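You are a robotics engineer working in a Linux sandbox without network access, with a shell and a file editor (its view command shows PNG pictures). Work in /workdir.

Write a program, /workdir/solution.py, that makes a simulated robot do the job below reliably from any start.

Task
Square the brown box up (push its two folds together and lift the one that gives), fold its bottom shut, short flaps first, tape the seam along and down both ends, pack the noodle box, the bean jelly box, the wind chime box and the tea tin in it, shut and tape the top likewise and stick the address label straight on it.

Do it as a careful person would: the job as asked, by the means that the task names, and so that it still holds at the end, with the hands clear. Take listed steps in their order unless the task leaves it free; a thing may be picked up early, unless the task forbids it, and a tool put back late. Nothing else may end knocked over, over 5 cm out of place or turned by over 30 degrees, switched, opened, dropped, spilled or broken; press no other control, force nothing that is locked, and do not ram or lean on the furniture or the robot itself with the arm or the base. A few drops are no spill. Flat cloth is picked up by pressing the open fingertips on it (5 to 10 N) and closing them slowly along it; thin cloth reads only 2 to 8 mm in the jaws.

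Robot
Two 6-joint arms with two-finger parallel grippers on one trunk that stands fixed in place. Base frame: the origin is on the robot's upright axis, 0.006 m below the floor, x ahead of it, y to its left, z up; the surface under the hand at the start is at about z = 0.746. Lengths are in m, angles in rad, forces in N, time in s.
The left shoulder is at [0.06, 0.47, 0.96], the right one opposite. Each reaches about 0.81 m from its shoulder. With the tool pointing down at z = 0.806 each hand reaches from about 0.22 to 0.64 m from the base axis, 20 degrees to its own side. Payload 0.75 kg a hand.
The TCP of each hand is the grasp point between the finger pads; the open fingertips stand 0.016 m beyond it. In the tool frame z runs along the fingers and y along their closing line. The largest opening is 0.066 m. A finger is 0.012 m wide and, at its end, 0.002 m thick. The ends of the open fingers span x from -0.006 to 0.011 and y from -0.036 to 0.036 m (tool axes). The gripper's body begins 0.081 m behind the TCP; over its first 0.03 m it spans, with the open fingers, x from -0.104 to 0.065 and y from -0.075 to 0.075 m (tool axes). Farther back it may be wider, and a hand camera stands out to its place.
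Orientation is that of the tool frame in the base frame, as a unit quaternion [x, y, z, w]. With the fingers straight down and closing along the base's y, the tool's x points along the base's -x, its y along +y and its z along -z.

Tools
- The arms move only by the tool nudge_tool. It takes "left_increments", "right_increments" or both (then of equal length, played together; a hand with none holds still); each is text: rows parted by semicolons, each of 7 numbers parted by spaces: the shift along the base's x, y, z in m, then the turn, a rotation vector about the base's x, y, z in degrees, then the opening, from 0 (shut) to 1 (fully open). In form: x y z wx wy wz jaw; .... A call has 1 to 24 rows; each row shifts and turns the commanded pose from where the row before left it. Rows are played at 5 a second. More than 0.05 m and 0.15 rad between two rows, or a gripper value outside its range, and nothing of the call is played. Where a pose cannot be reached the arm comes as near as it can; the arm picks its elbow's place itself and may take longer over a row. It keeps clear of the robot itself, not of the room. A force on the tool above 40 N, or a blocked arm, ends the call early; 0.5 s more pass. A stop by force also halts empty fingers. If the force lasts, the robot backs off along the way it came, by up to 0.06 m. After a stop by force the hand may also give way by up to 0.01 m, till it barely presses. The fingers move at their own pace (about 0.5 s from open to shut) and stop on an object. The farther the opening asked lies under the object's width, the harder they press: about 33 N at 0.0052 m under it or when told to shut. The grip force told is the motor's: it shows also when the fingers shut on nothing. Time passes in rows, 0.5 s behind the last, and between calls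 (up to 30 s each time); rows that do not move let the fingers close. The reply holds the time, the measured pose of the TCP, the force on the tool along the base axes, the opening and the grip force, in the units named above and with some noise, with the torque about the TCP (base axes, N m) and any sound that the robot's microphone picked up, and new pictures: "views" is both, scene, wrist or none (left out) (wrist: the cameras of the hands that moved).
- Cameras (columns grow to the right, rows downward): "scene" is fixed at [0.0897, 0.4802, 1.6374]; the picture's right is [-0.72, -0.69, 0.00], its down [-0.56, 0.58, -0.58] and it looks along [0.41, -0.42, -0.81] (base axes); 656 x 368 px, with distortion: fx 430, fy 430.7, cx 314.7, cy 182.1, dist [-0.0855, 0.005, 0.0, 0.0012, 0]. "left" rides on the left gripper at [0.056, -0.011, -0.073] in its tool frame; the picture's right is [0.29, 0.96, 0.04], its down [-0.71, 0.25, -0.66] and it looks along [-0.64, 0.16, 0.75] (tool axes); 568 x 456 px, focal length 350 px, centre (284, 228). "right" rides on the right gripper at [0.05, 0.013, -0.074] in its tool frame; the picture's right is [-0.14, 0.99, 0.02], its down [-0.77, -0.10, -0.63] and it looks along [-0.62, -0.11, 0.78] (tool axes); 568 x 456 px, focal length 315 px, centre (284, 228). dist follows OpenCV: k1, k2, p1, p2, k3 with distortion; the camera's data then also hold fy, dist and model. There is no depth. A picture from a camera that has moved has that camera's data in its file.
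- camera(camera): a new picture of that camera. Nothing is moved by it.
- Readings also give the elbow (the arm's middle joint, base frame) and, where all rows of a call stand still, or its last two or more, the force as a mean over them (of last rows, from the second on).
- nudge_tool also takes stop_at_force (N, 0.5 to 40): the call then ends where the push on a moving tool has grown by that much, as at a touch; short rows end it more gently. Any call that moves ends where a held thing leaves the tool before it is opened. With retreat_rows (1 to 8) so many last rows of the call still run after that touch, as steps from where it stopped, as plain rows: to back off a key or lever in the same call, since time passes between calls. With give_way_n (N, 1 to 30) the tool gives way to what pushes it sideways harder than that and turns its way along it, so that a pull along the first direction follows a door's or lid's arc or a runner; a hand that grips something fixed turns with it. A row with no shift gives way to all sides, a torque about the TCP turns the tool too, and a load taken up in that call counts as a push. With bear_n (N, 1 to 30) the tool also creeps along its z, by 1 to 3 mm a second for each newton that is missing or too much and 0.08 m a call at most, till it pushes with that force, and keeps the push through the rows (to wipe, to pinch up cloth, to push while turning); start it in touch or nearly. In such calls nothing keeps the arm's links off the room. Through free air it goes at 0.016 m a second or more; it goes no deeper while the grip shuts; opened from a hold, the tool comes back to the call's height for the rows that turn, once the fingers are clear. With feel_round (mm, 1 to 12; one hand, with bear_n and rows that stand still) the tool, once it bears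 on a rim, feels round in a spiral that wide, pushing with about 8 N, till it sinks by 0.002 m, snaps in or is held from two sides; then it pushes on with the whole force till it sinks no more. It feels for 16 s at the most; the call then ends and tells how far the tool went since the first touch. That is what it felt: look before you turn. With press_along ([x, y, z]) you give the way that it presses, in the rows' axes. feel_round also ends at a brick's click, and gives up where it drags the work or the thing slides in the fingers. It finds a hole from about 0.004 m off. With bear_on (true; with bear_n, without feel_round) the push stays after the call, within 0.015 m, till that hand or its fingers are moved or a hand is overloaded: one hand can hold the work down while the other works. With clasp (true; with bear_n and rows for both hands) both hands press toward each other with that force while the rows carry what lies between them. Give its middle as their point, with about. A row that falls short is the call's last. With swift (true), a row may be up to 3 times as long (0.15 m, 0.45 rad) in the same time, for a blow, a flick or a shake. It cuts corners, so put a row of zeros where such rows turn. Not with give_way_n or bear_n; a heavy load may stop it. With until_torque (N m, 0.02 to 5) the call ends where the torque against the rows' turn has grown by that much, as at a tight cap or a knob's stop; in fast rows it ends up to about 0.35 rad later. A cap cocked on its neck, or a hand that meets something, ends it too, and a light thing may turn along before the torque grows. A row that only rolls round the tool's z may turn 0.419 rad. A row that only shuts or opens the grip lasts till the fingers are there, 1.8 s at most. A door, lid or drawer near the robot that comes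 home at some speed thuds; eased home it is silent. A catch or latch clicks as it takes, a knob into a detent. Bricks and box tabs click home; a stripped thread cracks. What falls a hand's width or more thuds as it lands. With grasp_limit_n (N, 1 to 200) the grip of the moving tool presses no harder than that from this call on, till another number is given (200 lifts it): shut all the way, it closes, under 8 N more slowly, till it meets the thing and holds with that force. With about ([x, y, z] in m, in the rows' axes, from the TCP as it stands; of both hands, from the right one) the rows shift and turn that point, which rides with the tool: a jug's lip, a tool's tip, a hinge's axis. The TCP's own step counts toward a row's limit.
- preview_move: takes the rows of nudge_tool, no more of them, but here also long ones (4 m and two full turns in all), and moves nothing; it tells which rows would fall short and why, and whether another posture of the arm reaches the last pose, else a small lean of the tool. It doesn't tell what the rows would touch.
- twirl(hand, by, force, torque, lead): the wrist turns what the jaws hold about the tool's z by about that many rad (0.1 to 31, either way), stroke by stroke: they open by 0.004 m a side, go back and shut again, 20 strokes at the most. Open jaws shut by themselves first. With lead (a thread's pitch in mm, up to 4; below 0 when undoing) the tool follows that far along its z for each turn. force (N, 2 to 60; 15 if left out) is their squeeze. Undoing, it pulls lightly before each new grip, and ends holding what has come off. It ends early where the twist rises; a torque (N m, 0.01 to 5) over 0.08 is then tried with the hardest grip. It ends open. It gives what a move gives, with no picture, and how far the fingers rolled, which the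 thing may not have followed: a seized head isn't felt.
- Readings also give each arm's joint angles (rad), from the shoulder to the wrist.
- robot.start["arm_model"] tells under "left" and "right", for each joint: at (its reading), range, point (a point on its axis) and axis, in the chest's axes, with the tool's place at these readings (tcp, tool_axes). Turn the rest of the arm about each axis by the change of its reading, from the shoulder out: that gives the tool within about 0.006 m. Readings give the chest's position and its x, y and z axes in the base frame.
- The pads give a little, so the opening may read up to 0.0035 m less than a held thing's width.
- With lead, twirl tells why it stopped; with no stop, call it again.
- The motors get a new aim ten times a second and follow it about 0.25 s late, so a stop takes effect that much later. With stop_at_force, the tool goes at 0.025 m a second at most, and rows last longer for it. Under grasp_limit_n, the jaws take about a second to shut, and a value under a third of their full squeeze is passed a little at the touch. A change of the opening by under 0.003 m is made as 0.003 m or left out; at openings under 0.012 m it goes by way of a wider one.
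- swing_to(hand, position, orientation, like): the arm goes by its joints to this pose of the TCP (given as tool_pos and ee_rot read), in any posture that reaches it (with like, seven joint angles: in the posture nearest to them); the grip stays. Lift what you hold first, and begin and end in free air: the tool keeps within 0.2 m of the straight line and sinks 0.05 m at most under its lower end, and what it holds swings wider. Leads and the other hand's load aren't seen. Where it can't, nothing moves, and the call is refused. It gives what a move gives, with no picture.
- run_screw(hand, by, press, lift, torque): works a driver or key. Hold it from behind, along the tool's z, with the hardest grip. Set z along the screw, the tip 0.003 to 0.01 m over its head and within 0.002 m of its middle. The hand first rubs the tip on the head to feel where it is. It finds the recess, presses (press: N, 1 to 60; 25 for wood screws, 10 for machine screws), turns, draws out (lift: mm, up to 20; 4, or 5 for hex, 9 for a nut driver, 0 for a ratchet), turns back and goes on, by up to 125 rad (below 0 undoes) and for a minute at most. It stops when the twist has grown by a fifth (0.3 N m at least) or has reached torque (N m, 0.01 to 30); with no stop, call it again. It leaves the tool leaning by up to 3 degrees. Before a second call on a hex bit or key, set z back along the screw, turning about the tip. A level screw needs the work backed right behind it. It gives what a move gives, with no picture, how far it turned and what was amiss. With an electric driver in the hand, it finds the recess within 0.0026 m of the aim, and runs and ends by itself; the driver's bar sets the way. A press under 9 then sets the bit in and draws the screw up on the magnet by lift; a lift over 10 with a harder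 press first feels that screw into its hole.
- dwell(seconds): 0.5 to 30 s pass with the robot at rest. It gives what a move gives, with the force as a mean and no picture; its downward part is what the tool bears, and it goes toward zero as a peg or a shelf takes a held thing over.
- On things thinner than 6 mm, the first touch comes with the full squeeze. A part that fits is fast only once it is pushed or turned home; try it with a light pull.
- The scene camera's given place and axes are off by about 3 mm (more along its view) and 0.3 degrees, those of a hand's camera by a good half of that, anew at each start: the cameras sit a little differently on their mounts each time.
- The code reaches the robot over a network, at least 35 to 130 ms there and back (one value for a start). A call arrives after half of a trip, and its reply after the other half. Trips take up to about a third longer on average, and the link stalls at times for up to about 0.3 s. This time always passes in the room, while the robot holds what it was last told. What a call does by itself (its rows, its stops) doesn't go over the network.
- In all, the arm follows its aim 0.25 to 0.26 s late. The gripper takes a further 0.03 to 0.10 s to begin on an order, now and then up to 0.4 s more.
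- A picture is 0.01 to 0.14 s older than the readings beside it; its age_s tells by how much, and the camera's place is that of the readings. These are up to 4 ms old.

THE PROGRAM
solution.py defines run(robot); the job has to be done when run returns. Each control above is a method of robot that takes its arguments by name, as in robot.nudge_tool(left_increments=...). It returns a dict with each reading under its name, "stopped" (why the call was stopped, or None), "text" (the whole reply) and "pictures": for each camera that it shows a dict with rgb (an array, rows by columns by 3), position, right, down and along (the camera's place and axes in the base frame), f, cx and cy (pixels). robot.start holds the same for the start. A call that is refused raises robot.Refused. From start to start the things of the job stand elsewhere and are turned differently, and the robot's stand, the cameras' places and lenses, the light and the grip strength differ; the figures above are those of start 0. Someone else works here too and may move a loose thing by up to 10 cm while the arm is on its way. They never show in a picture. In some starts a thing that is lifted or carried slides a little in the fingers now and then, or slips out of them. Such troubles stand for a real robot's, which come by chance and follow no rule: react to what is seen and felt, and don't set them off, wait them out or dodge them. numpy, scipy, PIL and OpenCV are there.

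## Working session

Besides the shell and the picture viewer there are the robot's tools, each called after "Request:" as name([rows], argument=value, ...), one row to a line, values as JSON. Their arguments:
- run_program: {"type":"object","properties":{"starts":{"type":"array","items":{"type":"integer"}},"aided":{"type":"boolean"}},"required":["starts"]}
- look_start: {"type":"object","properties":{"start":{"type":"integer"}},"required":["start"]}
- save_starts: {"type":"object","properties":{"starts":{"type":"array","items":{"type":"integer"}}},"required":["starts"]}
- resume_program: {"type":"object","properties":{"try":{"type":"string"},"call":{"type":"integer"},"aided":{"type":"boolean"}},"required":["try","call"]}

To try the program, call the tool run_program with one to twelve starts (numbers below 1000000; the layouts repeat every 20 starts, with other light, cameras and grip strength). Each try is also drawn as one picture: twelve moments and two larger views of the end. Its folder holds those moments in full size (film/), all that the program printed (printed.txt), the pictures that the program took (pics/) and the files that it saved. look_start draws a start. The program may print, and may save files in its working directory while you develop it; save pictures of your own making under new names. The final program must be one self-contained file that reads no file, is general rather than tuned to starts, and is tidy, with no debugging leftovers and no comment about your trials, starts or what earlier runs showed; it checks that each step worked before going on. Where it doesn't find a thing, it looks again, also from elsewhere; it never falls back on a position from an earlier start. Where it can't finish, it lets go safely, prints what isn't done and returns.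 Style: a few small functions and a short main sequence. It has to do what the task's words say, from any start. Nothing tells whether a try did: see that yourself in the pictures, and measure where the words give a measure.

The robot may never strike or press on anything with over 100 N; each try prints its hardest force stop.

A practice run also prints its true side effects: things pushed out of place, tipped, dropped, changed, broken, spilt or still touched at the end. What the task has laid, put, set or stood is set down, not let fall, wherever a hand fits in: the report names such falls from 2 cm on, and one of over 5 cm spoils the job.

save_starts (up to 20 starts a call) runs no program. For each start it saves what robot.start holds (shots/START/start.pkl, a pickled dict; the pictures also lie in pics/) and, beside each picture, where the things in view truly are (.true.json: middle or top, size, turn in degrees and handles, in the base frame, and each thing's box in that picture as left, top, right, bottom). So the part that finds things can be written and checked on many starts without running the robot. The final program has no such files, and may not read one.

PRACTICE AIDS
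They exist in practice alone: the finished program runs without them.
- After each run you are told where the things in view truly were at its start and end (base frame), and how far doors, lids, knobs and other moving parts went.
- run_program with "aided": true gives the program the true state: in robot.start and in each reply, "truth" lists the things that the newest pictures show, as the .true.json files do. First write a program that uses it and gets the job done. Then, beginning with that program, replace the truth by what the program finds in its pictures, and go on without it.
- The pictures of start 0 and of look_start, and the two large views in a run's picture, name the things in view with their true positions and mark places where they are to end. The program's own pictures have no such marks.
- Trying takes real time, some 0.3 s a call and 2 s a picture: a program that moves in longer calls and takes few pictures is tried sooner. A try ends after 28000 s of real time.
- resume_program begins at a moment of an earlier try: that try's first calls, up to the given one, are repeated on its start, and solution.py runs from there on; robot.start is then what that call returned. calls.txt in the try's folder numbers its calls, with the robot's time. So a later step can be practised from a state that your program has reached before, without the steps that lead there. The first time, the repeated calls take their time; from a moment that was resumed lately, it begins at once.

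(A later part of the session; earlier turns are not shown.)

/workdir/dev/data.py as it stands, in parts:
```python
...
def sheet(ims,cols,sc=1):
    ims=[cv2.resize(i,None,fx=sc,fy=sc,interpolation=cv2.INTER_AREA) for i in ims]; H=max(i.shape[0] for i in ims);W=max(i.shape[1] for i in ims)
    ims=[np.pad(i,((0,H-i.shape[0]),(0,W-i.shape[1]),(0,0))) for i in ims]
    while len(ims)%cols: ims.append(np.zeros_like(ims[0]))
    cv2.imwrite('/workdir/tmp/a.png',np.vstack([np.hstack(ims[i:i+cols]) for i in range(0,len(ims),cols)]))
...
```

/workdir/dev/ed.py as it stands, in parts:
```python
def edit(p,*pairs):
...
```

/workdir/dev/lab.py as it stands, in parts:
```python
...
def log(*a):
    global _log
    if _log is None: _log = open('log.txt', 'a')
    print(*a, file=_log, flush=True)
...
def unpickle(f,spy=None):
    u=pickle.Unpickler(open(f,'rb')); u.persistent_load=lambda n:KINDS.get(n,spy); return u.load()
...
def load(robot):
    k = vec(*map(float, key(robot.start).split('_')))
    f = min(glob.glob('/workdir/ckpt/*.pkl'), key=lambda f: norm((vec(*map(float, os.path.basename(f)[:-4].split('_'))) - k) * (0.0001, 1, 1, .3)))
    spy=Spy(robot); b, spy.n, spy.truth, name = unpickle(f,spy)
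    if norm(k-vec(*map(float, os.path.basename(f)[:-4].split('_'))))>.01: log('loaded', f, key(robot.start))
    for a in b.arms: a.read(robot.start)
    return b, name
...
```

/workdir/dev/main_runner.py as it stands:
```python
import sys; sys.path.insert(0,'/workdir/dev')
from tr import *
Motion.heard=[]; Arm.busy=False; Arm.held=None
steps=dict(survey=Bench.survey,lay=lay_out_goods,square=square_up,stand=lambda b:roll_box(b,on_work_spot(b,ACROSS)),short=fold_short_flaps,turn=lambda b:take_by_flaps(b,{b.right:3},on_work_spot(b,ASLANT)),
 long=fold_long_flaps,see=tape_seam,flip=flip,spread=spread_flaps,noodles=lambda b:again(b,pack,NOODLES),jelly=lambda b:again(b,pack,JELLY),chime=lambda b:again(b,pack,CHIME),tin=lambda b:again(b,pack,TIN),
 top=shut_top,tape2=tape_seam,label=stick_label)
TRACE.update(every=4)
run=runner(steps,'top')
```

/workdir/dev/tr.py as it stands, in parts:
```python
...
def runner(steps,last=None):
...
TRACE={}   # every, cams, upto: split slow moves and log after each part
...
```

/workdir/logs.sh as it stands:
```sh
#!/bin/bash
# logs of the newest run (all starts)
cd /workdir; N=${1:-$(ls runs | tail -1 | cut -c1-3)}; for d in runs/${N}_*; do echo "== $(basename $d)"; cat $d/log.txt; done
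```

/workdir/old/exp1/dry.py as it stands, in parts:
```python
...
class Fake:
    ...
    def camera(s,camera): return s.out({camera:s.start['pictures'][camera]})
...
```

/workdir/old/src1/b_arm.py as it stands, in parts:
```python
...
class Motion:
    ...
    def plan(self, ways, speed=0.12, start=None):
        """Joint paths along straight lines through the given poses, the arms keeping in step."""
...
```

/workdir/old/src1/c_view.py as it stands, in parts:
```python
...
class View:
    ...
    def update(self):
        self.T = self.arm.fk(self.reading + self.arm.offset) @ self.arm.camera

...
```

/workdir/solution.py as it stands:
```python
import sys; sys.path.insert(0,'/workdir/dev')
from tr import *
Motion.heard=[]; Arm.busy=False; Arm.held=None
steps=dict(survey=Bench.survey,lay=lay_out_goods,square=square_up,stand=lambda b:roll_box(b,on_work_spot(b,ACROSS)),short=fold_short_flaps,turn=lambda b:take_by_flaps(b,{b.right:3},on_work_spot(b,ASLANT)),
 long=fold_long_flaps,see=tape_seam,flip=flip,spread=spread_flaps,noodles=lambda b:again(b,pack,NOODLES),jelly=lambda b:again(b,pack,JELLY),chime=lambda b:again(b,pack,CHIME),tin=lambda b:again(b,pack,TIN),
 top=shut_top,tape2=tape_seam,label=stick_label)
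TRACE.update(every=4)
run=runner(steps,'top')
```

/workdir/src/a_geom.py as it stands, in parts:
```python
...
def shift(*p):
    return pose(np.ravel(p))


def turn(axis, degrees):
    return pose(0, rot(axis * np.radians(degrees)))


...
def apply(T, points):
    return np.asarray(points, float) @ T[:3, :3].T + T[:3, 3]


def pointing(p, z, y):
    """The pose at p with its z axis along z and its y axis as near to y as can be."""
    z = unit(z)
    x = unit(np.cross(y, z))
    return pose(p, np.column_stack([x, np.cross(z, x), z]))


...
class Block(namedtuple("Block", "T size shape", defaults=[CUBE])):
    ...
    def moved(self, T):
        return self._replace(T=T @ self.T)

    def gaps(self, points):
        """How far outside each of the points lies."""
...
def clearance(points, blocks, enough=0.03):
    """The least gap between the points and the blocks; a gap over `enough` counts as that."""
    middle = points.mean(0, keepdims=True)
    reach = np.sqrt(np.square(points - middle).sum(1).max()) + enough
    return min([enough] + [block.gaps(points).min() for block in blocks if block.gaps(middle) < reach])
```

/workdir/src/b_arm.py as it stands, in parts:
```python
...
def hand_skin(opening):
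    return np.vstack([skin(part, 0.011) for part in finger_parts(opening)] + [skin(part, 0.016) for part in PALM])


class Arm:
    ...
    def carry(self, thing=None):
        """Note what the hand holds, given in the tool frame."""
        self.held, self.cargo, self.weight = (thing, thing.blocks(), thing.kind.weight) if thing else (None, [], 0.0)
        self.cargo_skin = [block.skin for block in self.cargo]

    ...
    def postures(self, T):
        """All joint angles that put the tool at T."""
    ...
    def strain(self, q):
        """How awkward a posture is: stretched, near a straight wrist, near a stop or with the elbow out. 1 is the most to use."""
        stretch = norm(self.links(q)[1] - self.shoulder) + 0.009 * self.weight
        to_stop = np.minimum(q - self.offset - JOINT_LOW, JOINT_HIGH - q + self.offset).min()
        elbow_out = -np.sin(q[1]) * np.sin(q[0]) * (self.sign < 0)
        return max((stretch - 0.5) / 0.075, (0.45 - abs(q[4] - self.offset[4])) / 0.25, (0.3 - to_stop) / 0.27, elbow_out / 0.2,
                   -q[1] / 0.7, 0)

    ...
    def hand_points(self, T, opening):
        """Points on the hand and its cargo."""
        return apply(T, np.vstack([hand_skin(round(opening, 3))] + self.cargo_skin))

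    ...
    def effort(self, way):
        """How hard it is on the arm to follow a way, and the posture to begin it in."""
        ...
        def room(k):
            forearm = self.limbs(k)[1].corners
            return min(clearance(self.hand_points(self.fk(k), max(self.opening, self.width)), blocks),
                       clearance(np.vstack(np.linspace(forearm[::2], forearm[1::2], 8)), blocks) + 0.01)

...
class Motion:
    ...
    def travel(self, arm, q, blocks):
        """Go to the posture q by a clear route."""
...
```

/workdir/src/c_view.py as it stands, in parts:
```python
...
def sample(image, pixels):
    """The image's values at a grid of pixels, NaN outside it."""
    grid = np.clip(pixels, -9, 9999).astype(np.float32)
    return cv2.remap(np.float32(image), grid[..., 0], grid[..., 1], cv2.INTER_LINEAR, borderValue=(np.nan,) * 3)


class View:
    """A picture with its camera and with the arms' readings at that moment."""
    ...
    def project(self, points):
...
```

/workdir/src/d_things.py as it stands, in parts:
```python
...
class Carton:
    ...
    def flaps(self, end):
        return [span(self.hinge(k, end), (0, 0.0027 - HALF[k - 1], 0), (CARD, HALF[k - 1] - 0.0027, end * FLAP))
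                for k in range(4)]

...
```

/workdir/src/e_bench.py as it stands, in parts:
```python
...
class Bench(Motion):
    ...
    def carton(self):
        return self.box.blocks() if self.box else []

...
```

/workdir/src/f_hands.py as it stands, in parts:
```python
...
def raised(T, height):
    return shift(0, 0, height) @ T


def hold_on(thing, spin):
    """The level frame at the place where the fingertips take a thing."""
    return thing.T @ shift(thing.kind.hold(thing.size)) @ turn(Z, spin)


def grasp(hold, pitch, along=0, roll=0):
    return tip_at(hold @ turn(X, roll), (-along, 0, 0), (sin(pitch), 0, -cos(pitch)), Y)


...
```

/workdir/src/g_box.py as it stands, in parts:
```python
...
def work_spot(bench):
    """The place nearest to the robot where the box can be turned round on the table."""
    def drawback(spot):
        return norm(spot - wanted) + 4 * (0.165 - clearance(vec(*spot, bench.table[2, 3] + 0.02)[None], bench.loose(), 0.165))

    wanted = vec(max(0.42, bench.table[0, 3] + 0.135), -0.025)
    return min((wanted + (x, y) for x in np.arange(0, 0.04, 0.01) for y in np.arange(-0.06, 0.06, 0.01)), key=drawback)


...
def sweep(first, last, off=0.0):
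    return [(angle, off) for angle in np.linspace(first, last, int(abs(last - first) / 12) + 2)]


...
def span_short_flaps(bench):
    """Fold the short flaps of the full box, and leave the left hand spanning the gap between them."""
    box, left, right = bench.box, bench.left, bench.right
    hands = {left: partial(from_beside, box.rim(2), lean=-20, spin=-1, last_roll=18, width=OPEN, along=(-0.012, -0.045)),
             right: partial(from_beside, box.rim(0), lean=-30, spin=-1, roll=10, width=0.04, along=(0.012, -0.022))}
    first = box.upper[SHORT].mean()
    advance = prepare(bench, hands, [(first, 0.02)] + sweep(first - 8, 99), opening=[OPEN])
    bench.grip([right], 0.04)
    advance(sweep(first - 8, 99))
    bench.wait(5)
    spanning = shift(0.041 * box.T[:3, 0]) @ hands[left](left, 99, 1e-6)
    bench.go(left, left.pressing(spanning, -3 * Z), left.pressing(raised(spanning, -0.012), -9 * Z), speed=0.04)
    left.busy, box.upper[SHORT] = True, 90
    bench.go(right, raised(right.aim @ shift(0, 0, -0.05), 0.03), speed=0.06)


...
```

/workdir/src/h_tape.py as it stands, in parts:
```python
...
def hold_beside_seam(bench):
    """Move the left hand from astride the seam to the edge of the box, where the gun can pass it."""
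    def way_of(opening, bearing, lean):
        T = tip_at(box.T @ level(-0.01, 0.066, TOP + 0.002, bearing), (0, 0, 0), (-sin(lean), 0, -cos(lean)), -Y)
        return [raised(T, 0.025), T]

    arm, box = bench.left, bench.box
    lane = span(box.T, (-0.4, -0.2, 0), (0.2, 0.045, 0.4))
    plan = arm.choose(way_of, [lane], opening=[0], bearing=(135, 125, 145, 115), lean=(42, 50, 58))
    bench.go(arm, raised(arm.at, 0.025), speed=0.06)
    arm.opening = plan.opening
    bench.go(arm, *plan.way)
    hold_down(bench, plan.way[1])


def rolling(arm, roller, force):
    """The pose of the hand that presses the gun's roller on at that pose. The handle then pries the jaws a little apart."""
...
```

```bash
cd /workdir; cat > tmp/t.py <<'EOF'
import sys; sys.path.insert(0,'/workdir/dev'); from lab import *
from scipy.spatial import cKDTree
Arm.pressing=lambda a,T,*k:T
b,_=unpickle(f'/workdir/tmp/dry/5_tin.pkl'); L,R=b.arms; box=b.box
def gap(A,oa,B,ob): return cKDTree(apply(A,hand_skin(oa))).query(apply(B,hand_skin(ob)))[0].min()*1e3
def st(a,W): return max(min([a.strain(q) for q in a.postures(T)]+[9]) for T in W)
S=sweep(-46,99)
for xy in((.43,-.03),(.46,-.01)):
  box.T[:2,3]=xy; lf=[box.flaps(1)[k] for k in LONG]
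  l=partial(from_beside, box.rim(2), lean=-20, spin=-1, last_roll=18, width=OPEN, along=(-0.012, -.045))
  spn=raised(shift(0.041*box.T[:3,0])@l(L,99,1e-6),-.012); print('L',L.effort([l(L,*x) for x in S]+[spn]))
  for rl,rs,al in itertools.product((-30,-24),(1,-1),(-.022,-.012)):
        r=partial(from_beside, box.rim(0), lean=rl, spin=rs, roll=10, width=.04, along=(0.012, al))
        print(rl,rs,al,f"{st(R,[r(R,*x) for x in S]):.1f} c{min(clearance(R.hand_points(r(R,*x),.04),lf) for x in S)*1e3:.0f} {min(gap(l(L,*x),OPEN,r(R,*x),.04) for x in S):.0f} {gap(spn,OPEN,r(R,99,0),.04):.0f}")
EOF
python3 tmp/t.py
```

```text
L (0.3626082757802306, array([0.866, 0.294, 1.806, 0.429, 0.707, 1.453]))
-30 1 -0.022 0.4 c-1 42 15
-30 1 -0.012 0.4 c5 33 10
-30 -1 -0.022 0.6 c2 41 21
-30 -1 -0.012 0.6 c0 37 12
-24 1 -0.022 0.6 c9 25 10
-24 1 -0.012 0.6 c16 16 8
-24 -1 -0.022 0.9 c7 37 11
-24 -1 -0.012 0.9 c2 30 7
L (0.5418002332102719, array([0.778, 0.311, 1.78 , 0.458, 0.748, 1.356]))
-30 1 -0.022 0.8 c-1 42 15
-30 1 -0.012 0.8 c5 33 10
-30 -1 -0.022 0.8 c2 41 21
-30 -1 -0.012 0.8 c0 37 12
-24 1 -0.022 1.1 c9 25 10
-24 1 -0.012 1.1 c16 16 8
-24 -1 -0.022 1.0 c7 37 11
-24 -1 -0.012 1.0 c2 30 7
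```

```bash
cd /workdir; sed -i 's/for rl,rs,al in itertools.product((-30,-24),(1,-1),(-.022,-.012)):/for rl,rs,al in itertools.product((-30,-24),(8,16),(-.02,-.01)):/; s/spin=rs, roll=10,/roll=rs+4, last_roll=rs,/' tmp/t.py; python3 tmp/t.py
```

```text
L (0.3626082757802306, array([0.866, 0.294, 1.806, 0.429, 0.707, 1.453]))
-30 8 -0.02 0.5 c-1 43 32
-30 8 -0.01 0.5 c5 38 30
-30 16 -0.02 0.6 c-1 46 40
-30 16 -0.01 0.6 c3 41 30
-24 8 -0.02 0.8 c9 32 27
-24 8 -0.01 0.8 c16 26 23
-24 16 -0.02 0.9 c7 45 32
-24 16 -0.01 0.9 c14 40 23
L (0.5418002332102719, array([0.778, 0.311, 1.78 , 0.458, 0.748, 1.356]))
-30 8 -0.02 1.0 c-1 43 32
-30 8 -0.01 1.0 c5 38 30
-30 16 -0.02 1.1 c-1 46 40
-30 16 -0.01 1.1 c3 41 30
-24 8 -0.02 1.2 c9 32 27
-24 8 -0.01 1.2 c16 26 23
-24 16 -0.02 9.0 c7 45 32
-24 16 -0.01 9.0 c14 40 23
```

```bash
cd /workdir; cat > tmp/e.py <<'EOF'
import sys; sys.path.insert(0,'dev'); from ed import edit
edit('g','lean=-30, spin=-1, roll=10, width=0.04, along=(0.012, -0.022))}','lean=-30, roll=10, last_roll=5, width=0.04, along=(0.012, -0.008))}',
'max(0.42, bench.table[0, 3] + 0.135)','max(0.44, bench.table[0, 3] + 0.135)')
edit('h','''    arm.opening = plan.opening
    bench.go(arm, *plan.way)
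''','''    arm.opening = plan.opening
    bench.travel(arm, plan.q, bench.carton())
''')
edit('dev/main_runner.py',"TRACE.update(every=4)","#TRACE.update(every=4)","runner(steps,'top')","runner(steps,'label')")
EOF
python3 tmp/e.py; cp dev/main_runner.py solution.py; (MIN=.8 python3 dev/dry.py stand:label 19 6 > tmp/d0.txt & MIN=.8 python3 dev/dry.py stand:label 17 14 > tmp/d1.txt; wait); cat tmp/d[01].txt | sed 's/HANDS[^|]*|//g' | cut -c1-900
```

```text
6 t=663 cpu=35 [lay] | bring wind chim [0.49 0.32] | to [0.46 0.47] | [stand] | set aside tape gun | by [-0.027 -0.041] | [short] |   [long] |   [see] |  [noodles] | plan left 0.97 open=0.061 spin=0 pitc=10 alon=0.03 roll=-12  (card 8@4 strain 0.93@3/5 d=0.570 q=[0.9 0.9 0.9 0.2 1.1 0.2]; gap 17@1) | [chime] | plan left 1.29 open=0.066 spin=0 pitc=10 alon=0 roll=0  (card 7@4 strain 1.05@3/5 d=0.579 q=[ 0.9  1.   0.8 -0.2  1.3  1.9]; gap 24@4) | [top] |    plan right 2.55 open=0 lean=-15 (card 30@0 strain 0.21@0/24 d=0.473 q=[ 0.3  0.5  1.5 -1.  -0.8  1.1]; gap -6@3) | FAIL [tape2] the right hand has no room or no reach @tape_seam>run_tape>reach
19 t=597 cpu=32 [short] |   [long] |   [see] |  [flip] | plan left 0.91 open=0.056 slan=50 (card 28@11 strain 0.12@13/17 d=0.485 q=[ 0.4  0.9  1.5 -1.4 -1.3  1.4]; gap 4@15) | [chime] | plan left 0.87 open=0.065 spin=0 pitc=10 alon=0 roll=0  (card 9@4 strain 0.94@3/5 d=0.570 q=[ 0.9  0.9  0.9 -0.2  1.3  1.9]; gap 23@4) | [top] |    plan right 2.42 open=0 lean=-15 (card 30@0 strain 0.24@0/24 d=0.476 q=[ 0.3  0.5  1.5 -1.  -0.8  1.1]; gap -6@3) | FAIL [tape2] the right hand has no room or no reach @tape_seam>run_tape>reach
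14 t=777 cpu=36 [lay] | bring wind chim [0.63 0.42] | to [0.46 0.47] | [short] |   [turn] | plan right 0.99 open=0.04 lean=60 alon=-0.03 spin=1 (card -2@1 strain 1.07@10/11 d=0.580 q=[ 0.5  0.8  0.8  1.   1.9 -1.8]; gap 30@0) | [long] |   [see] | [noodles] | plan left 0.91 open=0.058 spin=0 pitc=20 alon=0 roll=-12  (card 9@4 strain 0.91@3/5 d=0.568 q=[0.9 1.  0.9 0.1 0.9 0.2]; gap 13@1) | [chime] | plan left 1.27 open=0.064 spin=0 pitc=10 alon=0 roll=0  (card 9@4 strain 1.10@3/5 d=0.583 q=[ 0.9  1.   0.8 -0.2  1.4  1.9]; gap 24@4) | [tin] | plan right 1.10 open=0.06 spin=60 pitc=25 alon=0 roll=12  (card 6@4 strain 0.82@3/5 d=0.561 q=[ 0.7  0.9  1.   0.1  0.9 -0.2]; gap 18@4) | [top] |    [tape2] | plan right 1.50 open=0 lean=-5 (card 30@0 strain 0.30@0/24 d=0.480 q=[ 0.3  0.5  1.5 -1.  -0.7  1. ]; gap -11@3)
17 t=765 cpu=36 [lay] | bring bean jell [0.64 0.08] | plan left 1.61 open=0.06 spin=180 pitc=38 alon=0.03 roll=0  (card 25@1 strain 1.24@3/5 d=0.290 q=[-0.   0.3  2.3  0.  -0.1  0. ]; gap 14@1) | to [0.51 0.47] | [short] |   [long] |   [see] |  [chime] | plan left 0.94 open=0.066 spin=0 pitc=10 alon=0 roll=0  (card 9@4 strain 0.96@3/5 d=0.572 q=[ 0.9  0.9  0.9 -0.2  1.3  1.9]; gap 22@4) | [tin] | plan right 0.88 open=0.06 spin=60 pitc=25 alon=0 roll=0  (card 6@4 strain 0.65@3/5 d=0.549 q=[ 0.8  0.8  1.1  0.1  0.8 -0.2]; gap 14@4) | [top] |    [tape2]
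```

```bash
cd /workdir; cat > tmp/t.py <<'EOF'
import sys; sys.path.insert(0,'/workdir/dev'); import lab; from lab import *
for s in (19,17):
    b,_=unpickle(f'/workdir/tmp/dry/{s}_top.pkl'); L,R=b.arms; box=b.box; g=b.things[GUN]; R.squeeze=22
    R.carry(g.moved(inv(grasp(hold_on(g,180),0)))); print(box.T[:3,3],b.table[:3,3])
    for lean in (62,55,48):
      for gap in (0,.02):
        roller=box.T@pointing(vec(-END-.012-gap,0,TOP-.056),-Y,X)@turn(Z,lean); T=rolling(R,roller,vec(0,0,0))
        P=R.hand_points(T,0); G=b.room()[0].gaps(P); k=G.argmin(); print(lean,gap,G[k].round(3),P[k],apply(inv(T),P[k]),'lowest',P[:,2].min().round(3),'tip',apply(inv(box.T)@T,TIP[:3,3]),'z',T[:3,2])
EOF
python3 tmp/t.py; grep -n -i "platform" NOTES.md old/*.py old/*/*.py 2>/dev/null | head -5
```

```text
[ 0.44  -0.025  0.789] [0.257 0.    0.735]
62 0 -0.005 [0.146 0.066 0.825] [ 0.02   0.075 -0.096] lowest 0.776 tip [-0.269  0.008  0.11 ] z [0.602 0.799 0.   ]
62 0.02 -0.005 [0.13  0.078 0.825] [ 0.02   0.075 -0.096] lowest 0.776 tip [-0.289  0.008  0.11 ] z [0.602 0.799 0.   ]
55 0 0.014 [0.151 0.063 0.844] [ 0.02   0.075 -0.096] lowest 0.776 tip [-0.255  0.008  0.126] z [0.602 0.799 0.   ]
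55 0.02 0.014 [0.135 0.075 0.844] [ 0.02   0.075 -0.096] lowest 0.776 tip [-0.275  0.008  0.126] z [0.602 0.799 0.   ]
48 0 0.032 [0.157 0.058 0.862] [ 0.02   0.075 -0.096] lowest 0.776 tip [-0.238  0.008  0.14 ] z [0.602 0.799 0.   ]
48 0.02 0.032 [0.141 0.07  0.862] [ 0.02   0.075 -0.096] lowest 0.776 tip [-0.258  0.008  0.14 ] z [0.602 0.799 0.   ]
[ 0.44  -0.025  0.802] [0.242 0.    0.747]
62 0 0.007 [0.146 0.066 0.837] [ 0.02   0.075 -0.096] lowest 0.788 tip [-0.269  0.008  0.11 ] z [0.602 0.799 0.   ]
62 0.02 0.007 [0.13  0.078 0.837] [ 0.02   0.075 -0.096] lowest 0.788 tip [-0.289  0.008  0.11 ] z [0.602 0.799 0.   ]
55 0 0.027 [0.151 0.063 0.857] [ 0.02   0.075 -0.096] lowest 0.788 tip [-0.255  0.008  0.126] z [0.602 0.799 0.   ]
55 0.02 0.027 [0.135 0.075 0.857] [ 0.02   0.075 -0.096] lowest 0.788 tip [-0.275  0.008  0.126] z [0.602 0.799 0.   ]
48 0 0.045 [0.157 0.058 0.875] [ 0.02   0.075 -0.096] lowest 0.788 tip [-0.238  0.008  0.14 ] z [0.602 0.799 0.   ]
48 0.02 0.045 [0.141 0.07  0.875] [ 0.02   0.075 -0.096] lowest 0.788 tip [-0.258  0.008  0.14 ] z [0.602 0.799 0.   ]
```

```bash
cd /workdir; tail -22 runs/092_start19/log.txt | cut -c1-150; cat > tmp/t.py <<'EOF'
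import sys; sys.path.insert(0,'/workdir/dev'); from data import *
ims=[]
for s in (19,0,7):
    st=pickle.load(open(f'/workdir/shots/{s}/start.pkl','rb')); v=View(st['pictures']['scene'],[])
    G=np.stack(np.meshgrid(np.arange(0.05,.35,.001),np.arange(.5,-.2,-.001),[.833]),-1)[:,:,0]
    im=np.nan_to_num(sample(v.raw,v.project(G))*1.6).clip(0,255).astype(np.uint8)[...,::-1].copy()
    for x in(.1,.15,.2): im[::4,int((x-.05)*1e3+.5)]=(0,255,0)
    ims.append(im)
sheet(ims,3)
EOF
python3 tmp/t.py
```

```text
  plan right 0.00 open=0.04 spin=185 pitc=0 
CKPT back 092_start19 417 t=583
  box [81] moved [ 8. -4.] 1 c=92 [90 91 90 91] err [ 5. -6.  1.] -0.5 c=92 b[90 90 90 90] t[0 3 0 -0]
  > [array([0., 0., 0., 0., 0., 0., 0., 0., 0., 0., 0., 0., 0., 0., 0., 0., 0., 0., 0., 0., 0., 0., 0.]), array([2.6, 2.4, 2.5, 2.4, 2.4, 2.3, 2.3, 2.
  > [2.6 2.4 2.4 2.5 2.5 2.5 2.4 2.5 2.5 2.3 2.4 2.4 2.4 2.4 2.4 2.4 2.4 2.4 2.4 2.3 2.3 2.3 2.3 2.7 7.6]
CKPT see 092_start19 436 t=608
```

View /workdir/tmp/a.png

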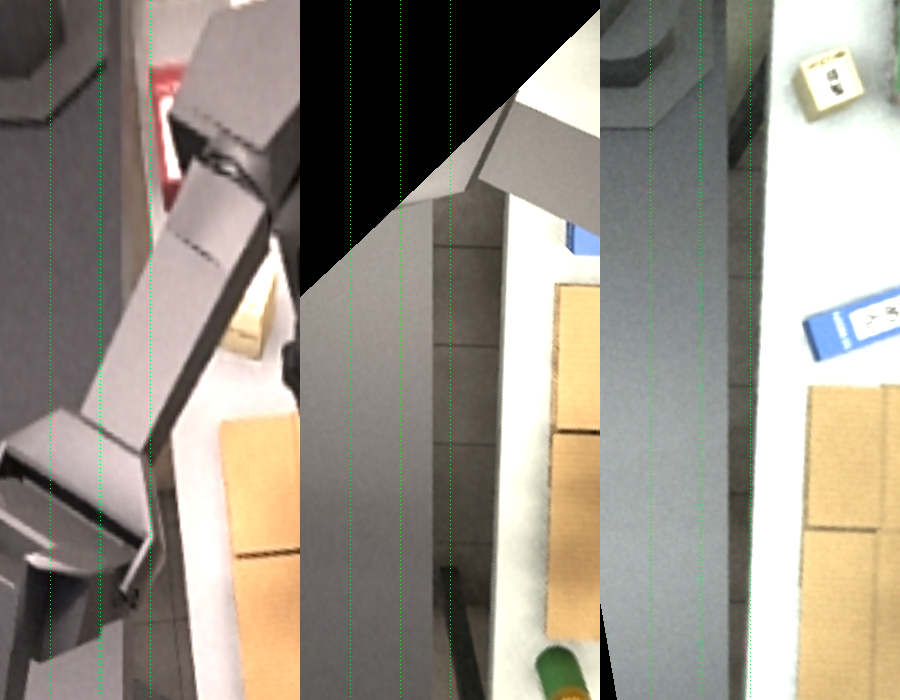

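```bash
cd /workdir; grep -l " rol " runs/0[89]*/log.txt; grep -h " rol \|heard" runs/091_start19/log.txt | tail -32 | cut -c1-130
```

```text
runs/087_start19/log.txt
runs/089_start19/log.txt
runs/090_start19/log.txt
runs/091_start19/log.txt
   3/3 #333 rol [130.   1. -12.] tw 14 dr -0 w 25.8 tq -0.70 box [-7.  6. -1.] -27 [0. 0.] b[90 90 90 90]
   1/2 #336 rol [133.  -0. -12.] tw -0 dr -0 w 21.8 tq 0.10 box [-7.  6. -1.] -27 [0. 0.] b[90 90 90 90]
   2/2 #339 rol [133.   0.   5.] tw 0 dr -0 w 21.8 tq 0.12 box [-7.  6. -1.] -27 [0. 0.] b[90 90 90 90]
   1/2 #344 rol [119.   2.  16.] tw 0 dr -2 w 21.8 tq -0.03 box [-7.  6. -1.] -27 [0. 0.] b[90 90 90 90]
   2/2 #347 rol [113.   1.  15.] tw 0 dr -2 w 21.8 tq -0.00 box [-7.  6. -1.] -27 [0. 0.] b[90 90 90 90]
  # 348 nudge_tool ['heard: rip']
   1/2 #350 rol [112.   3.   9.] tw -1 dr -2 w 21.8 tq 0.20 box [-7.  6. -1.] -27 [0. 0.] b[90 90 90 90]
  # 351 nudge_tool ['heard: rip']
   2/2 #353 rol [77.  2. 10.] tw -1 dr -2 w 21.8 tq 0.10 box [-7.  6. -0.] -27 [0. 0.] b[90 90 90 90]
   1/1 #356 rol [73.  2.  9.] tw -0 dr -2 w 21.8 tq 0.14 box [-7.  6. -0.] -27 [0. 0.] b[90 90 90 90]
   1/1 #359 rol [72.  2. 10.] tw -1 dr -3 w 21.8 tq 0.09 box [-7.  6. -0.] -27 [0. 0.] b[90 90 90 90]
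   1/1 #363 rol [70.  2. 10.] tw -1 dr -2 w 21.8 tq 0.14 box [-7.  6. -0.] -27 [0. 0.] b[90 90 90 90]
  # 365 nudge_tool ['heard: rip, rip']
   1/3 #367 rol [29. -1. 10.] tw -1 dr -2 w 21.8 tq -0.01 box [-7.  6. -1.] -27 [0. 0.] b[90 90 90 90]
  # 368 nudge_tool ['heard: rip, rip, rip']
   2/3 #370 rol [-31.  -1.  10.] tw -1 dr -2 w 21.8 tq -0.14 box [-7.  6. -1.] -27 [0. 0.] b[90 90 90 90]
  # 371 nudge_tool ['heard: rip, rip']
  # 372 nudge_tool ['heard: rip, rip']
   3/3 #374 rol [-109.   -1.   11.] tw 1 dr -3 w 21.9 tq -0.35 box [-7.  5. -1.] -27 [0. 0.] b[90 90 90 90]
   1/3 #377 rol [-119.   -1.    8.] tw -1 dr -2 w 21.8 tq 0.12 box [-7.  5. -1.] -27 [0. 0.] b[90 90 90 90]
   2/3 #380 rol [-131.   -2.    7.] tw -1 dr -2 w 21.8 tq 0.23 box [-7.  5. -1.] -27 [0. 0.] b[90 90 90 90]
   3/3 #383 rol [-134.   -2.   -7.] tw -1 dr -2 w 21.8 tq 0.35 box [-7.  5. -1.] -27 [0. 0.] b[90 90 90 90]
  # 384 nudge_tool ['heard: rip']
   1/3 #386 rol [-130.   -1.  -10.] tw -3 dr -1 w 22.3 tq 0.76 box [-7.  5. -1.] -27 [0. 0.] b[90 90 90 90]
   2/3 #389 rol [-131.    1.  -12.] tw -1 dr -2 w 21.8 tq 0.07 box [ 2.  5. -1.] -27 [ 0. -0.] b[90 90 90 90]
  # 390 nudge_tool ['heard: rip']
   3/3 #392 rol [-131.   -3.  -53.] tw -2 dr -2 w 21.8 tq 0.56 box [ 4.  5. -1.] -26 [-0. -0.] b[90 90 90 90]
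   1/1 #395 rol [-130.   -3.  -61.] tw -1 dr -2 w 21.8 tq 0.48 box [ 4.  5. -1.] -26 [-0. -0.] b[90 90 90 90]
   1/3 #398 rol [-145.   -4.  -58.] tw -2 dr -2 w 21.8 tq 0.31 box [ 4.  5. -1.] -26 [-0. -0.] b[90 90 90 90]
   2/3 #401 rol [-165.   -5.  -60.] tw -2 dr -2 w 21.8 tq 0.22 box [ 4.  5. -1.] -26 [-0. -0.] b[90 90 90 90]
  # 403 nudge_tool ['heard: snap']
   3/3 #405 rol [-193.   -1.   68.] tw -2 dr -2 w 21.8 tq 0.19 box [ 4.  5. -1.] -26 [-0. -0.] b[90 90 90 90]
```

```bash
cd /workdir; cat > tmp/e.py <<'EOF'
import sys; sys.path.insert(0,'dev'); from ed import edit
edit('h','''             [(-END, z, 180, 62, 6) for z in np.linspace(TOP - 0.008, low, 3)],
             [(-END, low, 180, 60, 0), (-END, low, 180, 60, 0, 0.02), (-END, TOP + 0.07, 180, 30, 0, 0.05)]]
''','''             [(-END, TOP - 0.008, 180, 62, 6), (-END, TOP - 0.03, 180, 60, 6), (-END, TOP - 0.05, 180, 55, 6)],
             [(-END, TOP - 0.05, 180, 53, 0), (-END, TOP - 0.05, 180, 50, 0, 0.02), (-END, TOP + 0.07, 180, 30, 0, 0.05)]]
''')
edit('e','(0.17, 0.6, 0.83)','(0.178, 0.6, 0.83)')
EOF
python3 tmp/e.py; MIN=.5 python3 dev/dry.py +tape2:label 19 6 14 17| sed 's/HANDS[^|]*|//g' | cut -c1-900
```

```text
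6 t=175 cpu=3 [tape2]
14 t=181 cpu=3 [tape2]
17 t=179 cpu=3 [tape2]
19 t=174 cpu=3 [tape2]
```

Request:
resume_program(try="093_start19", call=442, aided=true)

```text
start 19: the program ran to its end; ended at 972 s after 221 calls; force stops 0; side effects: none; picture: runs/098_start19/film.png
truly, at the start (base frame, m): brown box middle [0.409, 0.058, 0.737], turned -84.0 degrees; noodle box middle [0.474, 0.418, 0.751], turned 100.0 degrees; brown box inside top [0.365, 0.054, 0.819], turned -84.0 degrees; bean jelly box middle [0.222, 0.46, 0.75], turned -173.0 degrees; wind chime box middle [0.298, 0.264, 0.762], turned -18.0 degrees; tea tin middle [0.319, -0.286, 0.77], turned -88.0 degrees; address label middle [0.536, 0.302, 0.81], turned -84.0 degrees; brown box back bottom flap middle [0.334, -0.11, 0.746], turned to 0.0 degrees (shut 90.0, open 0.0); brown box front bottom flap middle [0.318, 0.049, 0.737], turned to 0.0 degrees (shut 90.0, open 0.0); brown box back wall middle [0.425, -0.101, 0.746], turned to 178.0 degrees (shut 90.0, open 0.0); brown box left bottom flap middle [0.319, 0.085, 0.744], turned to 0.0 degrees (shut 90.0, open 0.0); brown box left wall middle [0.406, 0.093, 0.744], turned to 2.0 degrees (shut 90.0, open 0.0); brown box back top flap middle [0.516, -0.092, 0.746], turned to 0.0 degrees (shut 90.0, open 0.0); brown box front top flap middle [0.5, 0.067, 0.737], turned to 0.0 degrees (shut 90.0, open 0.0); brown box left top flap middle [0.493, 0.102, 0.744], turned to 0.0 degrees (shut 90.0, open 0.0); label feeder middle [0.562, 0.304, 0.773], turned -84.0 degrees
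truly, at the end (base frame, m): brown box middle [0.423, -0.157, 0.787], turned -22.0 degrees; noodle box middle [0.387, -0.253, 0.758], turned 67.0 degrees; brown box inside top [0.393, -0.233, 0.743], turned -22.0 degrees; bean jelly box middle [0.425, -0.04, 0.75], turned 70.0 degrees; wind chime box middle [0.429, 0.027, 0.773], turned -35.0 degrees; address label middle [0.536, 0.302, 0.81], turned -84.0 degrees; brown box front top flap middle [0.438, -0.121, 0.848], turned to -75.7 degrees (shut 90.0, open 0.0); brown box back top flap middle [0.346, -0.335, 0.865], turned to -48.4 degrees (shut 90.0, open 0.0); brown box left top flap middle [0.259, -0.179, 0.867], turned to -36.2 degrees (shut 90.0, open 0.0); brown box left wall middle [0.281, -0.189, 0.787], turned to 92.2 degrees (shut 90.0, open 0.0); label feeder middle [0.562, 0.304, 0.773], turned -84.0 degrees; brown box front bottom flap middle [0.408, -0.195, 0.737], turned to 90.1 degrees (shut 90.0, open 0.0); brown box left bottom flap middle [0.319, -0.205, 0.741], turned to 89.8 degrees (shut 90.0, open 0.0); brown box back wall middle [0.357, -0.307, 0.787], turned to 87.8 degrees (shut 90.0, open 0.0); brown box right top flap middle [0.521, -0.285, 0.867], turned to -37.2 degrees (shut 90.0, open 0.0); brown box right bottom flap middle [0.461, -0.259, 0.741], turned to 89.8 degrees (shut 90.0, open 0.0)
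truly, parts that move: brown box back bottom flap turns from 90 (shut) to 0 (open) degrees: 0 at the start, 0 to 90.3 on the way, 90.1 at the end; brown box front bottom flap turns from 90 (shut) to 0 (open) degrees: 0 at the start, 0 to 90.2 on the way, 90.1 at the end; brown box back wall turns from 90 (shut) to 0 (open) degrees: 178 at the start, 87.8 to 178 on the way, 87.8 at the end; brown box left bottom flap turns from 90 (shut) to 0 (open) degrees: 0 at the start, 0 to 90 on the way, 89.8 at the end; brown box left wall turns from 90 (shut) to 0 (open) degrees: 2 at the start, 2 to 92.2 on the way, 92.2 at the end; brown box back top flap turns from 90 (shut) to 0 (open) degrees: 0 at the start, -84.6 to 1.3 on the way, -48.4 at the end; brown box front top flap turns from 90 (shut) to 0 (open) degrees: 0 at the start, -139.3 to 1.5 on the way, -75.7 at the end; brown box left top flap turns from 90 (shut) to 0 (open) degrees: 0 at the start, -67.7 to 1.4 on the way, -36.2 at the end
```

```bash
cd /workdir; ./logs.sh | cut -c1-200
```

```text
== 098_start19
  plan left 0.21 open=0.066 lean=25 back=24 
  plan right 0.04 open=0.066 lean=25 back=12 
  box [89] moved [0. 1.] 1 c=92 [90 91 90 91] err [ 6. -5.  1.] -0.4 c=92 b[90 90 90 90] t[0 3 0 0]
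  plan left 0.28 open=0.056 slan=75 
  plan right 0.09 open=0.056 slan=0 
  box [88] moved [-4.  2.] 0 c=92 [89 89 89 90] err [ 6. -6.  1.] -0.3 c=92 b[90 90 90 90] t[0 1 0 -1]
  plan left 0.68 open=0.04 lean=40 alon=0.03 spin=1 (card 1@2 strain 0.55@10/11 d=0.542 q=[0.4 0.8 1.1 0.8 1.8 0.1]; gap 6@9)
  plan right 0.30 open=0.04 lean=40 alon=-0.03 spin=-1 
  box [82] moved [2. 1.] 1 c=88 [-37   4 -37   0] err [ 6. -6.  3.] -0.5 c=92 b[90 90 90 90] t[-37 1 -36 2]
  plan right 0.20 open=0.04 lean=40 alon=-0.03 spin=1 
  box [82] moved [ 1. -3.] -0 c=88 [-37   1 -36   2] err [ 5. -6.  3.] -0.3 c=92 b[90 90 90 90] t[-37 0 -36 1]
CKPT flip 098_start19 513 t=743
  plan left 0.07 open=0.046 lean=-35 roll=-10 
  plan right 0.03 open=0.046 lean=-25 roll=-10 
  box [83] moved [-4. -5.] 1 c=88 [-37 -53 -37 -50] err [ 5. -6.  3.] -0.4 c=92 b[90 90 90 90] t[-37 -49 -36 -53]
CKPT spread 098_start19 530 t=774
  locate noodle [10 -5  0] 0.93 near
  plan left 0.71 open=0.0584 spin=0 pitc=20 alon=0 roll=0  (card 9@4 strain 0.79@3/5 d=0.559 q=[0.9 0.9 1.  0.1 0.9 0.3]; gap 11@1)
  close noodle [11 -4 -1] z0 [94] change [0.4 0.8]
  close noodle [ 0 -5  1] z7 [44] change [-3.2  0.3]
CKPT noodles 098_start19 559 t=821
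  locate jelly [11 -3 -1] 0.93 near
  plan left 0.57 open=0.0592 spin=0 pitc=15 alon=0.03 roll=12  (card 11@4 strain 0.75@3/5 d=0.556 q=[1.  0.8 1.  0.1 1.  0.3]; gap 10@4)
  close jelly [10 -2 -1] z0 [87] change [-0.3  0.7]
  close jelly [ -5 -23 -15] z44 [1] change [-0.8 -0.9]
CKPT jelly 098_start19 589 t=871
  locate chime [ 9 -2  0] 0.93 near
  plan left 0.99 open=0.066 spin=0 pitc=10 alon=0 roll=0  (card 8@4 strain 0.99@3/5 d=0.574 q=[ 0.9  0.9  0.8 -0.2  1.3  1.9]; gap 24@4)
  close chime [ 9 -2  0] z0 [87] change [-0.3 -0.1]
  close chime [ 8 -2 -1] z11 [70] change [3.5 5.2]
CKPT chime 098_start19 614 t=915
  locate tea [-62 153   0] 0.01 near
  locate tea [ 2 -5  0] 0.31 near
  locate tea [117 325   0] 0.31 
  locate tea [131 340   0] 0.41 near
  locate tea [129 337   0] 0.39 near
FAIL Trouble('the tea tin is not to be found') again:83>pack:305>find:153
```

```bash
cd /workdir; sed -n '560,592p' runs/098_start19/calls.txt | tr '\n' ';'; ls runs/098_start19/pics/*.png | tail -42 | head -22 | xargs -n1 basename | tr '\n' ' '; ls runs/098_start19/film
```

```text
560 825.5 s nudge_tool;561 826.6 s dwell;562 826.7 s camera;563 829.4 s nudge_tool;564 830.5 s dwell;565 830.5 s camera;566 833.0 s nudge_tool;567 837.1 s nudge_tool;568 838.5 s nudge_tool;569 839.3 s nudge_tool;570 840.4 s dwell;571 840.4 s camera;572 841.5 s nudge_tool;573 843.1 s nudge_tool;574 844.7 s nudge_tool;575 847.9 s nudge_tool;576 851.6 s nudge_tool;577 855.2 s nudge_tool;578 857.6 s nudge_tool;579 858.4 s nudge_tool;580 859.2 s nudge_tool;581 860.5 s nudge_tool;582 863.2 s nudge_tool;583 864.4 s nudge_tool;584 867.5 s nudge_tool;585 868.6 s dwell;586 868.7 s camera;587 869.8 s dwell;588 869.9 s camera;589 871.0 s dwell;590 873.6 s nudge_tool;591 874.7 s dwell;592 874.8 s camera;569_right.png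 571_scene.png 572_scene.png 573_left.png 574_right.png 583_left.png 586_right.png 588_scene.png 589_scene.png 590_left.png 591_right.png 595_left.png 598_left.png 604_left.png 619_left.png 621_scene.png 625_left.png 628_left.png 634_left.png 650_left.png 652_scene.png 656_left.png 00_582s.png
01_633s.png
02_668s.png
03_668s.png
04_705s.png
05_713s.png
06_742s.png
07_773s.png
08_820s.png
09_863s.png
10_913s.png
11_972s.png
```

View /workdir/runs/098_start19/film.png

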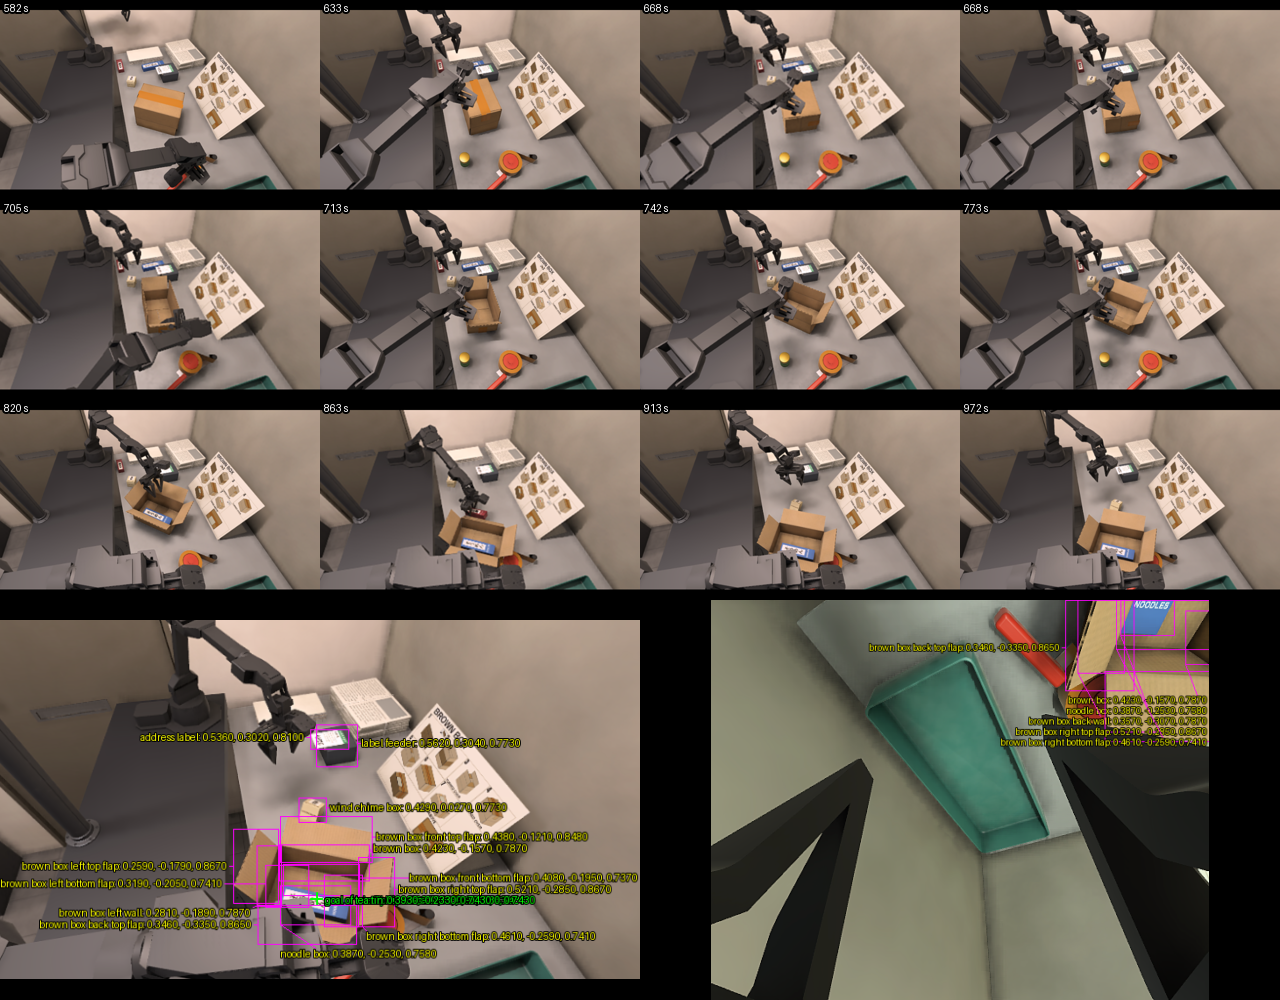

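```bash
cd /workdir; cat > dev/peek.py <<'EOF'
import sys; sys.path.insert(0,'/workdir/dev')
from lab import *
def run(robot):
    ims=[]; T={}
    for c in('scene','left','right'):
        r=robot.camera(camera=c); im=np.asarray(r['pictures'][c]['rgb'])[...,::-1]; T.update({t['name']:t for t in r.get('truth',[])}); ims.append(cv2.resize(im,None,fx=368/len(im),fy=368/len(im),interpolation=cv2.INTER_AREA))
    cv2.imwrite('/workdir/tmp/a.png',np.hstack(ims))
    for n,t in T.items():
        if 'brown box ' not in n: log(n,t.get('centre'),t.get('yaw'),t.get('tilt'))
    log({k:v for k,v in robot.start.items() if 'tool_pos' in k or 'width' in k})
EOF
cp dev/peek.py solution.py; awk '$1>=572 && $1<=585 {print $1,$2,"|",$3,$4,$6,$7,$8,$9,"|",$10,$11,$12}' runs/098_start19/readings.txt
```

```text
572 841.5 | 0.374 0.136 2.515 -0.211 0.853 2.187 | 2.1 -2.1 6.9
573 843.1 | 0.374 0.267 2.519 -0.241 0.721 2.231 | 2.9 -2.2 7.4
574 844.7 | 0.374 0.269 2.524 -0.244 0.714 2.231 | 2.2 -3.6 6.1
575 847.9 | 0.37 -0.14 2.44 -0.171 1.201 2.115 | 0.7 1.0 -12.5
576 851.6 | 0.686 0.159 1.803 -0.051 1.056 1.107 | -9.8 9.2 -2.2
577 855.2 | 0.948 0.525 1.229 0.049 0.874 0.3 | -11.0 16.6 -3.8
578 857.6 | 0.953 0.806 1.014 0.03 1.052 0.319 | -14.5 21.1 8.9
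579 858.4 | 0.953 0.815 1.007 0.03 1.059 0.326 | -5.5 8.9 13.5
580 859.2 | 0.951 0.819 1.012 0.031 1.051 0.333 | 4.3 -4.0 18.8
581 860.5 | 0.951 0.822 1.012 0.031 1.051 0.328 | 3.1 -2.3 17.0
582 863.2 | 0.948 0.92 1.061 0.033 0.96 0.311 | 2.6 0.1 4.2
583 864.4 | 0.949 0.92 1.061 0.033 0.958 0.311 | 4.8 -3.2 5.4
584 867.5 | 0.949 0.557 1.239 0.051 0.878 0.295 | 11.9 -19.2 0.2
585 868.6 | 0.949 0.557 1.239 0.051 0.878 0.293 | 13.5 -19.8 0.3
```

Request:
resume_program(try="098_start19", call=577, aided=true)

```text
start 19: the program ran to its end; ended at 855 s after 3 calls; force stops 0; side effects: gift jelly is still touched; picture: runs/099_start19/film.png
truly, at the start (base frame, m): brown box middle [0.409, 0.058, 0.737], turned -84.0 degrees; noodle box middle [0.474, 0.418, 0.751], turned 100.0 degrees; brown box inside top [0.365, 0.054, 0.819], turned -84.0 degrees; bean jelly box middle [0.222, 0.46, 0.75], turned -173.0 degrees; wind chime box middle [0.298, 0.264, 0.762], turned -18.0 degrees; tea tin middle [0.319, -0.286, 0.77], turned -88.0 degrees; address label middle [0.536, 0.302, 0.81], turned -84.0 degrees; brown box back bottom flap middle [0.334, -0.11, 0.746], turned to 0.0 degrees (shut 90.0, open 0.0); brown box front bottom flap middle [0.318, 0.049, 0.737], turned to 0.0 degrees (shut 90.0, open 0.0); brown box back wall middle [0.425, -0.101, 0.746], turned to 178.0 degrees (shut 90.0, open 0.0); brown box left bottom flap middle [0.319, 0.085, 0.744], turned to 0.0 degrees (shut 90.0, open 0.0); brown box left wall middle [0.406, 0.093, 0.744], turned to 2.0 degrees (shut 90.0, open 0.0); brown box back top flap middle [0.516, -0.092, 0.746], turned to 0.0 degrees (shut 90.0, open 0.0); brown box front top flap middle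 [0.5, 0.067, 0.737], turned to 0.0 degrees (shut 90.0, open 0.0); brown box left top flap middle [0.493, 0.102, 0.744], turned to 0.0 degrees (shut 90.0, open 0.0); label feeder middle [0.562, 0.304, 0.773], turned -84.0 degrees
truly, at the end (base frame, m): brown box middle [0.451, -0.102, 0.787], turned -30.0 degrees; noodle box middle [0.4, -0.194, 0.758], turned 60.0 degrees; brown box inside top [0.41, -0.172, 0.743], turned -30.0 degrees; bean jelly box middle [0.417, -0.045, 0.942], turned 54.0 degrees; wind chime box middle [0.298, 0.264, 0.762], turned -18.0 degrees; address label middle [0.536, 0.302, 0.81], turned -84.0 degrees; brown box front top flap middle [0.465, -0.078, 0.868], turned to -42.1 degrees (shut 90.0, open 0.0); brown box left top flap middle [0.286, -0.099, 0.867], turned to -36.2 degrees (shut 90.0, open 0.0); brown box left wall middle [0.306, -0.112, 0.787], turned to 92.2 degrees (shut 90.0, open 0.0); brown box left bottom flap middle [0.34, -0.134, 0.741], turned to 89.8 degrees (shut 90.0, open 0.0); brown box front bottom flap middle [0.43, -0.137, 0.737], turned to 90.1 degrees (shut 90.0, open 0.0); brown box back top flap middle [0.348, -0.266, 0.865], turned to -48.4 degrees (shut 90.0, open 0.0); brown box right top flap middle [0.529, -0.243, 0.867], turned to -37.2 degrees (shut 90.0, open 0.0); brown box back wall middle [0.363, -0.24, 0.787], turned to 87.8 degrees (shut 90.0, open 0.0); brown box back bottom flap middle [0.383, -0.205, 0.737], turned to 90.1 degrees (shut 90.0, open 0.0); brown box right wall middle [0.508, -0.23, 0.787], turned to 92.2 degrees (shut 90.0, open 0.0)
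truly, parts that move: brown box back bottom flap turns from 90 (shut) to 0 (open) degrees: 0 at the start, 0 to 90.3 on the way, 90.1 at the end; brown box front bottom flap turns from 90 (shut) to 0 (open) degrees: 0 at the start, 0 to 90.2 on the way, 90.1 at the end; brown box back wall turns from 90 (shut) to 0 (open) degrees: 178 at the start, 87.8 to 178 on the way, 87.8 at the end; brown box left bottom flap turns from 90 (shut) to 0 (open) degrees: 0 at the start, 0 to 90 on the way, 89.8 at the end; brown box left wall turns from 90 (shut) to 0 (open) degrees: 2 at the start, 2 to 92.2 on the way, 92.2 at the end; brown box back top flap turns from 90 (shut) to 0 (open) degrees: 0 at the start, -84.6 to 2.1 on the way, -48.4 at the end; brown box front top flap turns from 90 (shut) to 0 (open) degrees: 0 at the start, -90.3 to 1.5 on the way, -42.1 at the end; brown box left top flap turns from 90 (shut) to 0 (open) degrees: 0 at the start, -67.7 to 1.4 on the way, -36.2 at the end
```

```bash
cd /workdir; ./logs.sh | cut -c1-300; cp dev/main_runner.py solution.py
```

```text
== 099_start19
brown box [0.451, -0.102, 0.787] -30.0 90
noodle box [0.4, -0.194, 0.758] 60.0 0
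bean jelly box [0.417, -0.045, 0.942] 54.0 28
wind chime box [0.298, 0.264, 0.762] -18.0 0
tea tin [0.319, -0.286, 0.77] -88.0 0
address label [0.536, 0.302, 0.81] -84.0 0
{'left_tool_pos': [0.4011, -0.0172, 0.9612], 'left_gripper_width': 0.0442, 'right_tool_pos': [0.321, -0.4908, 1.115], 'right_gripper_width': 0.0656}
```

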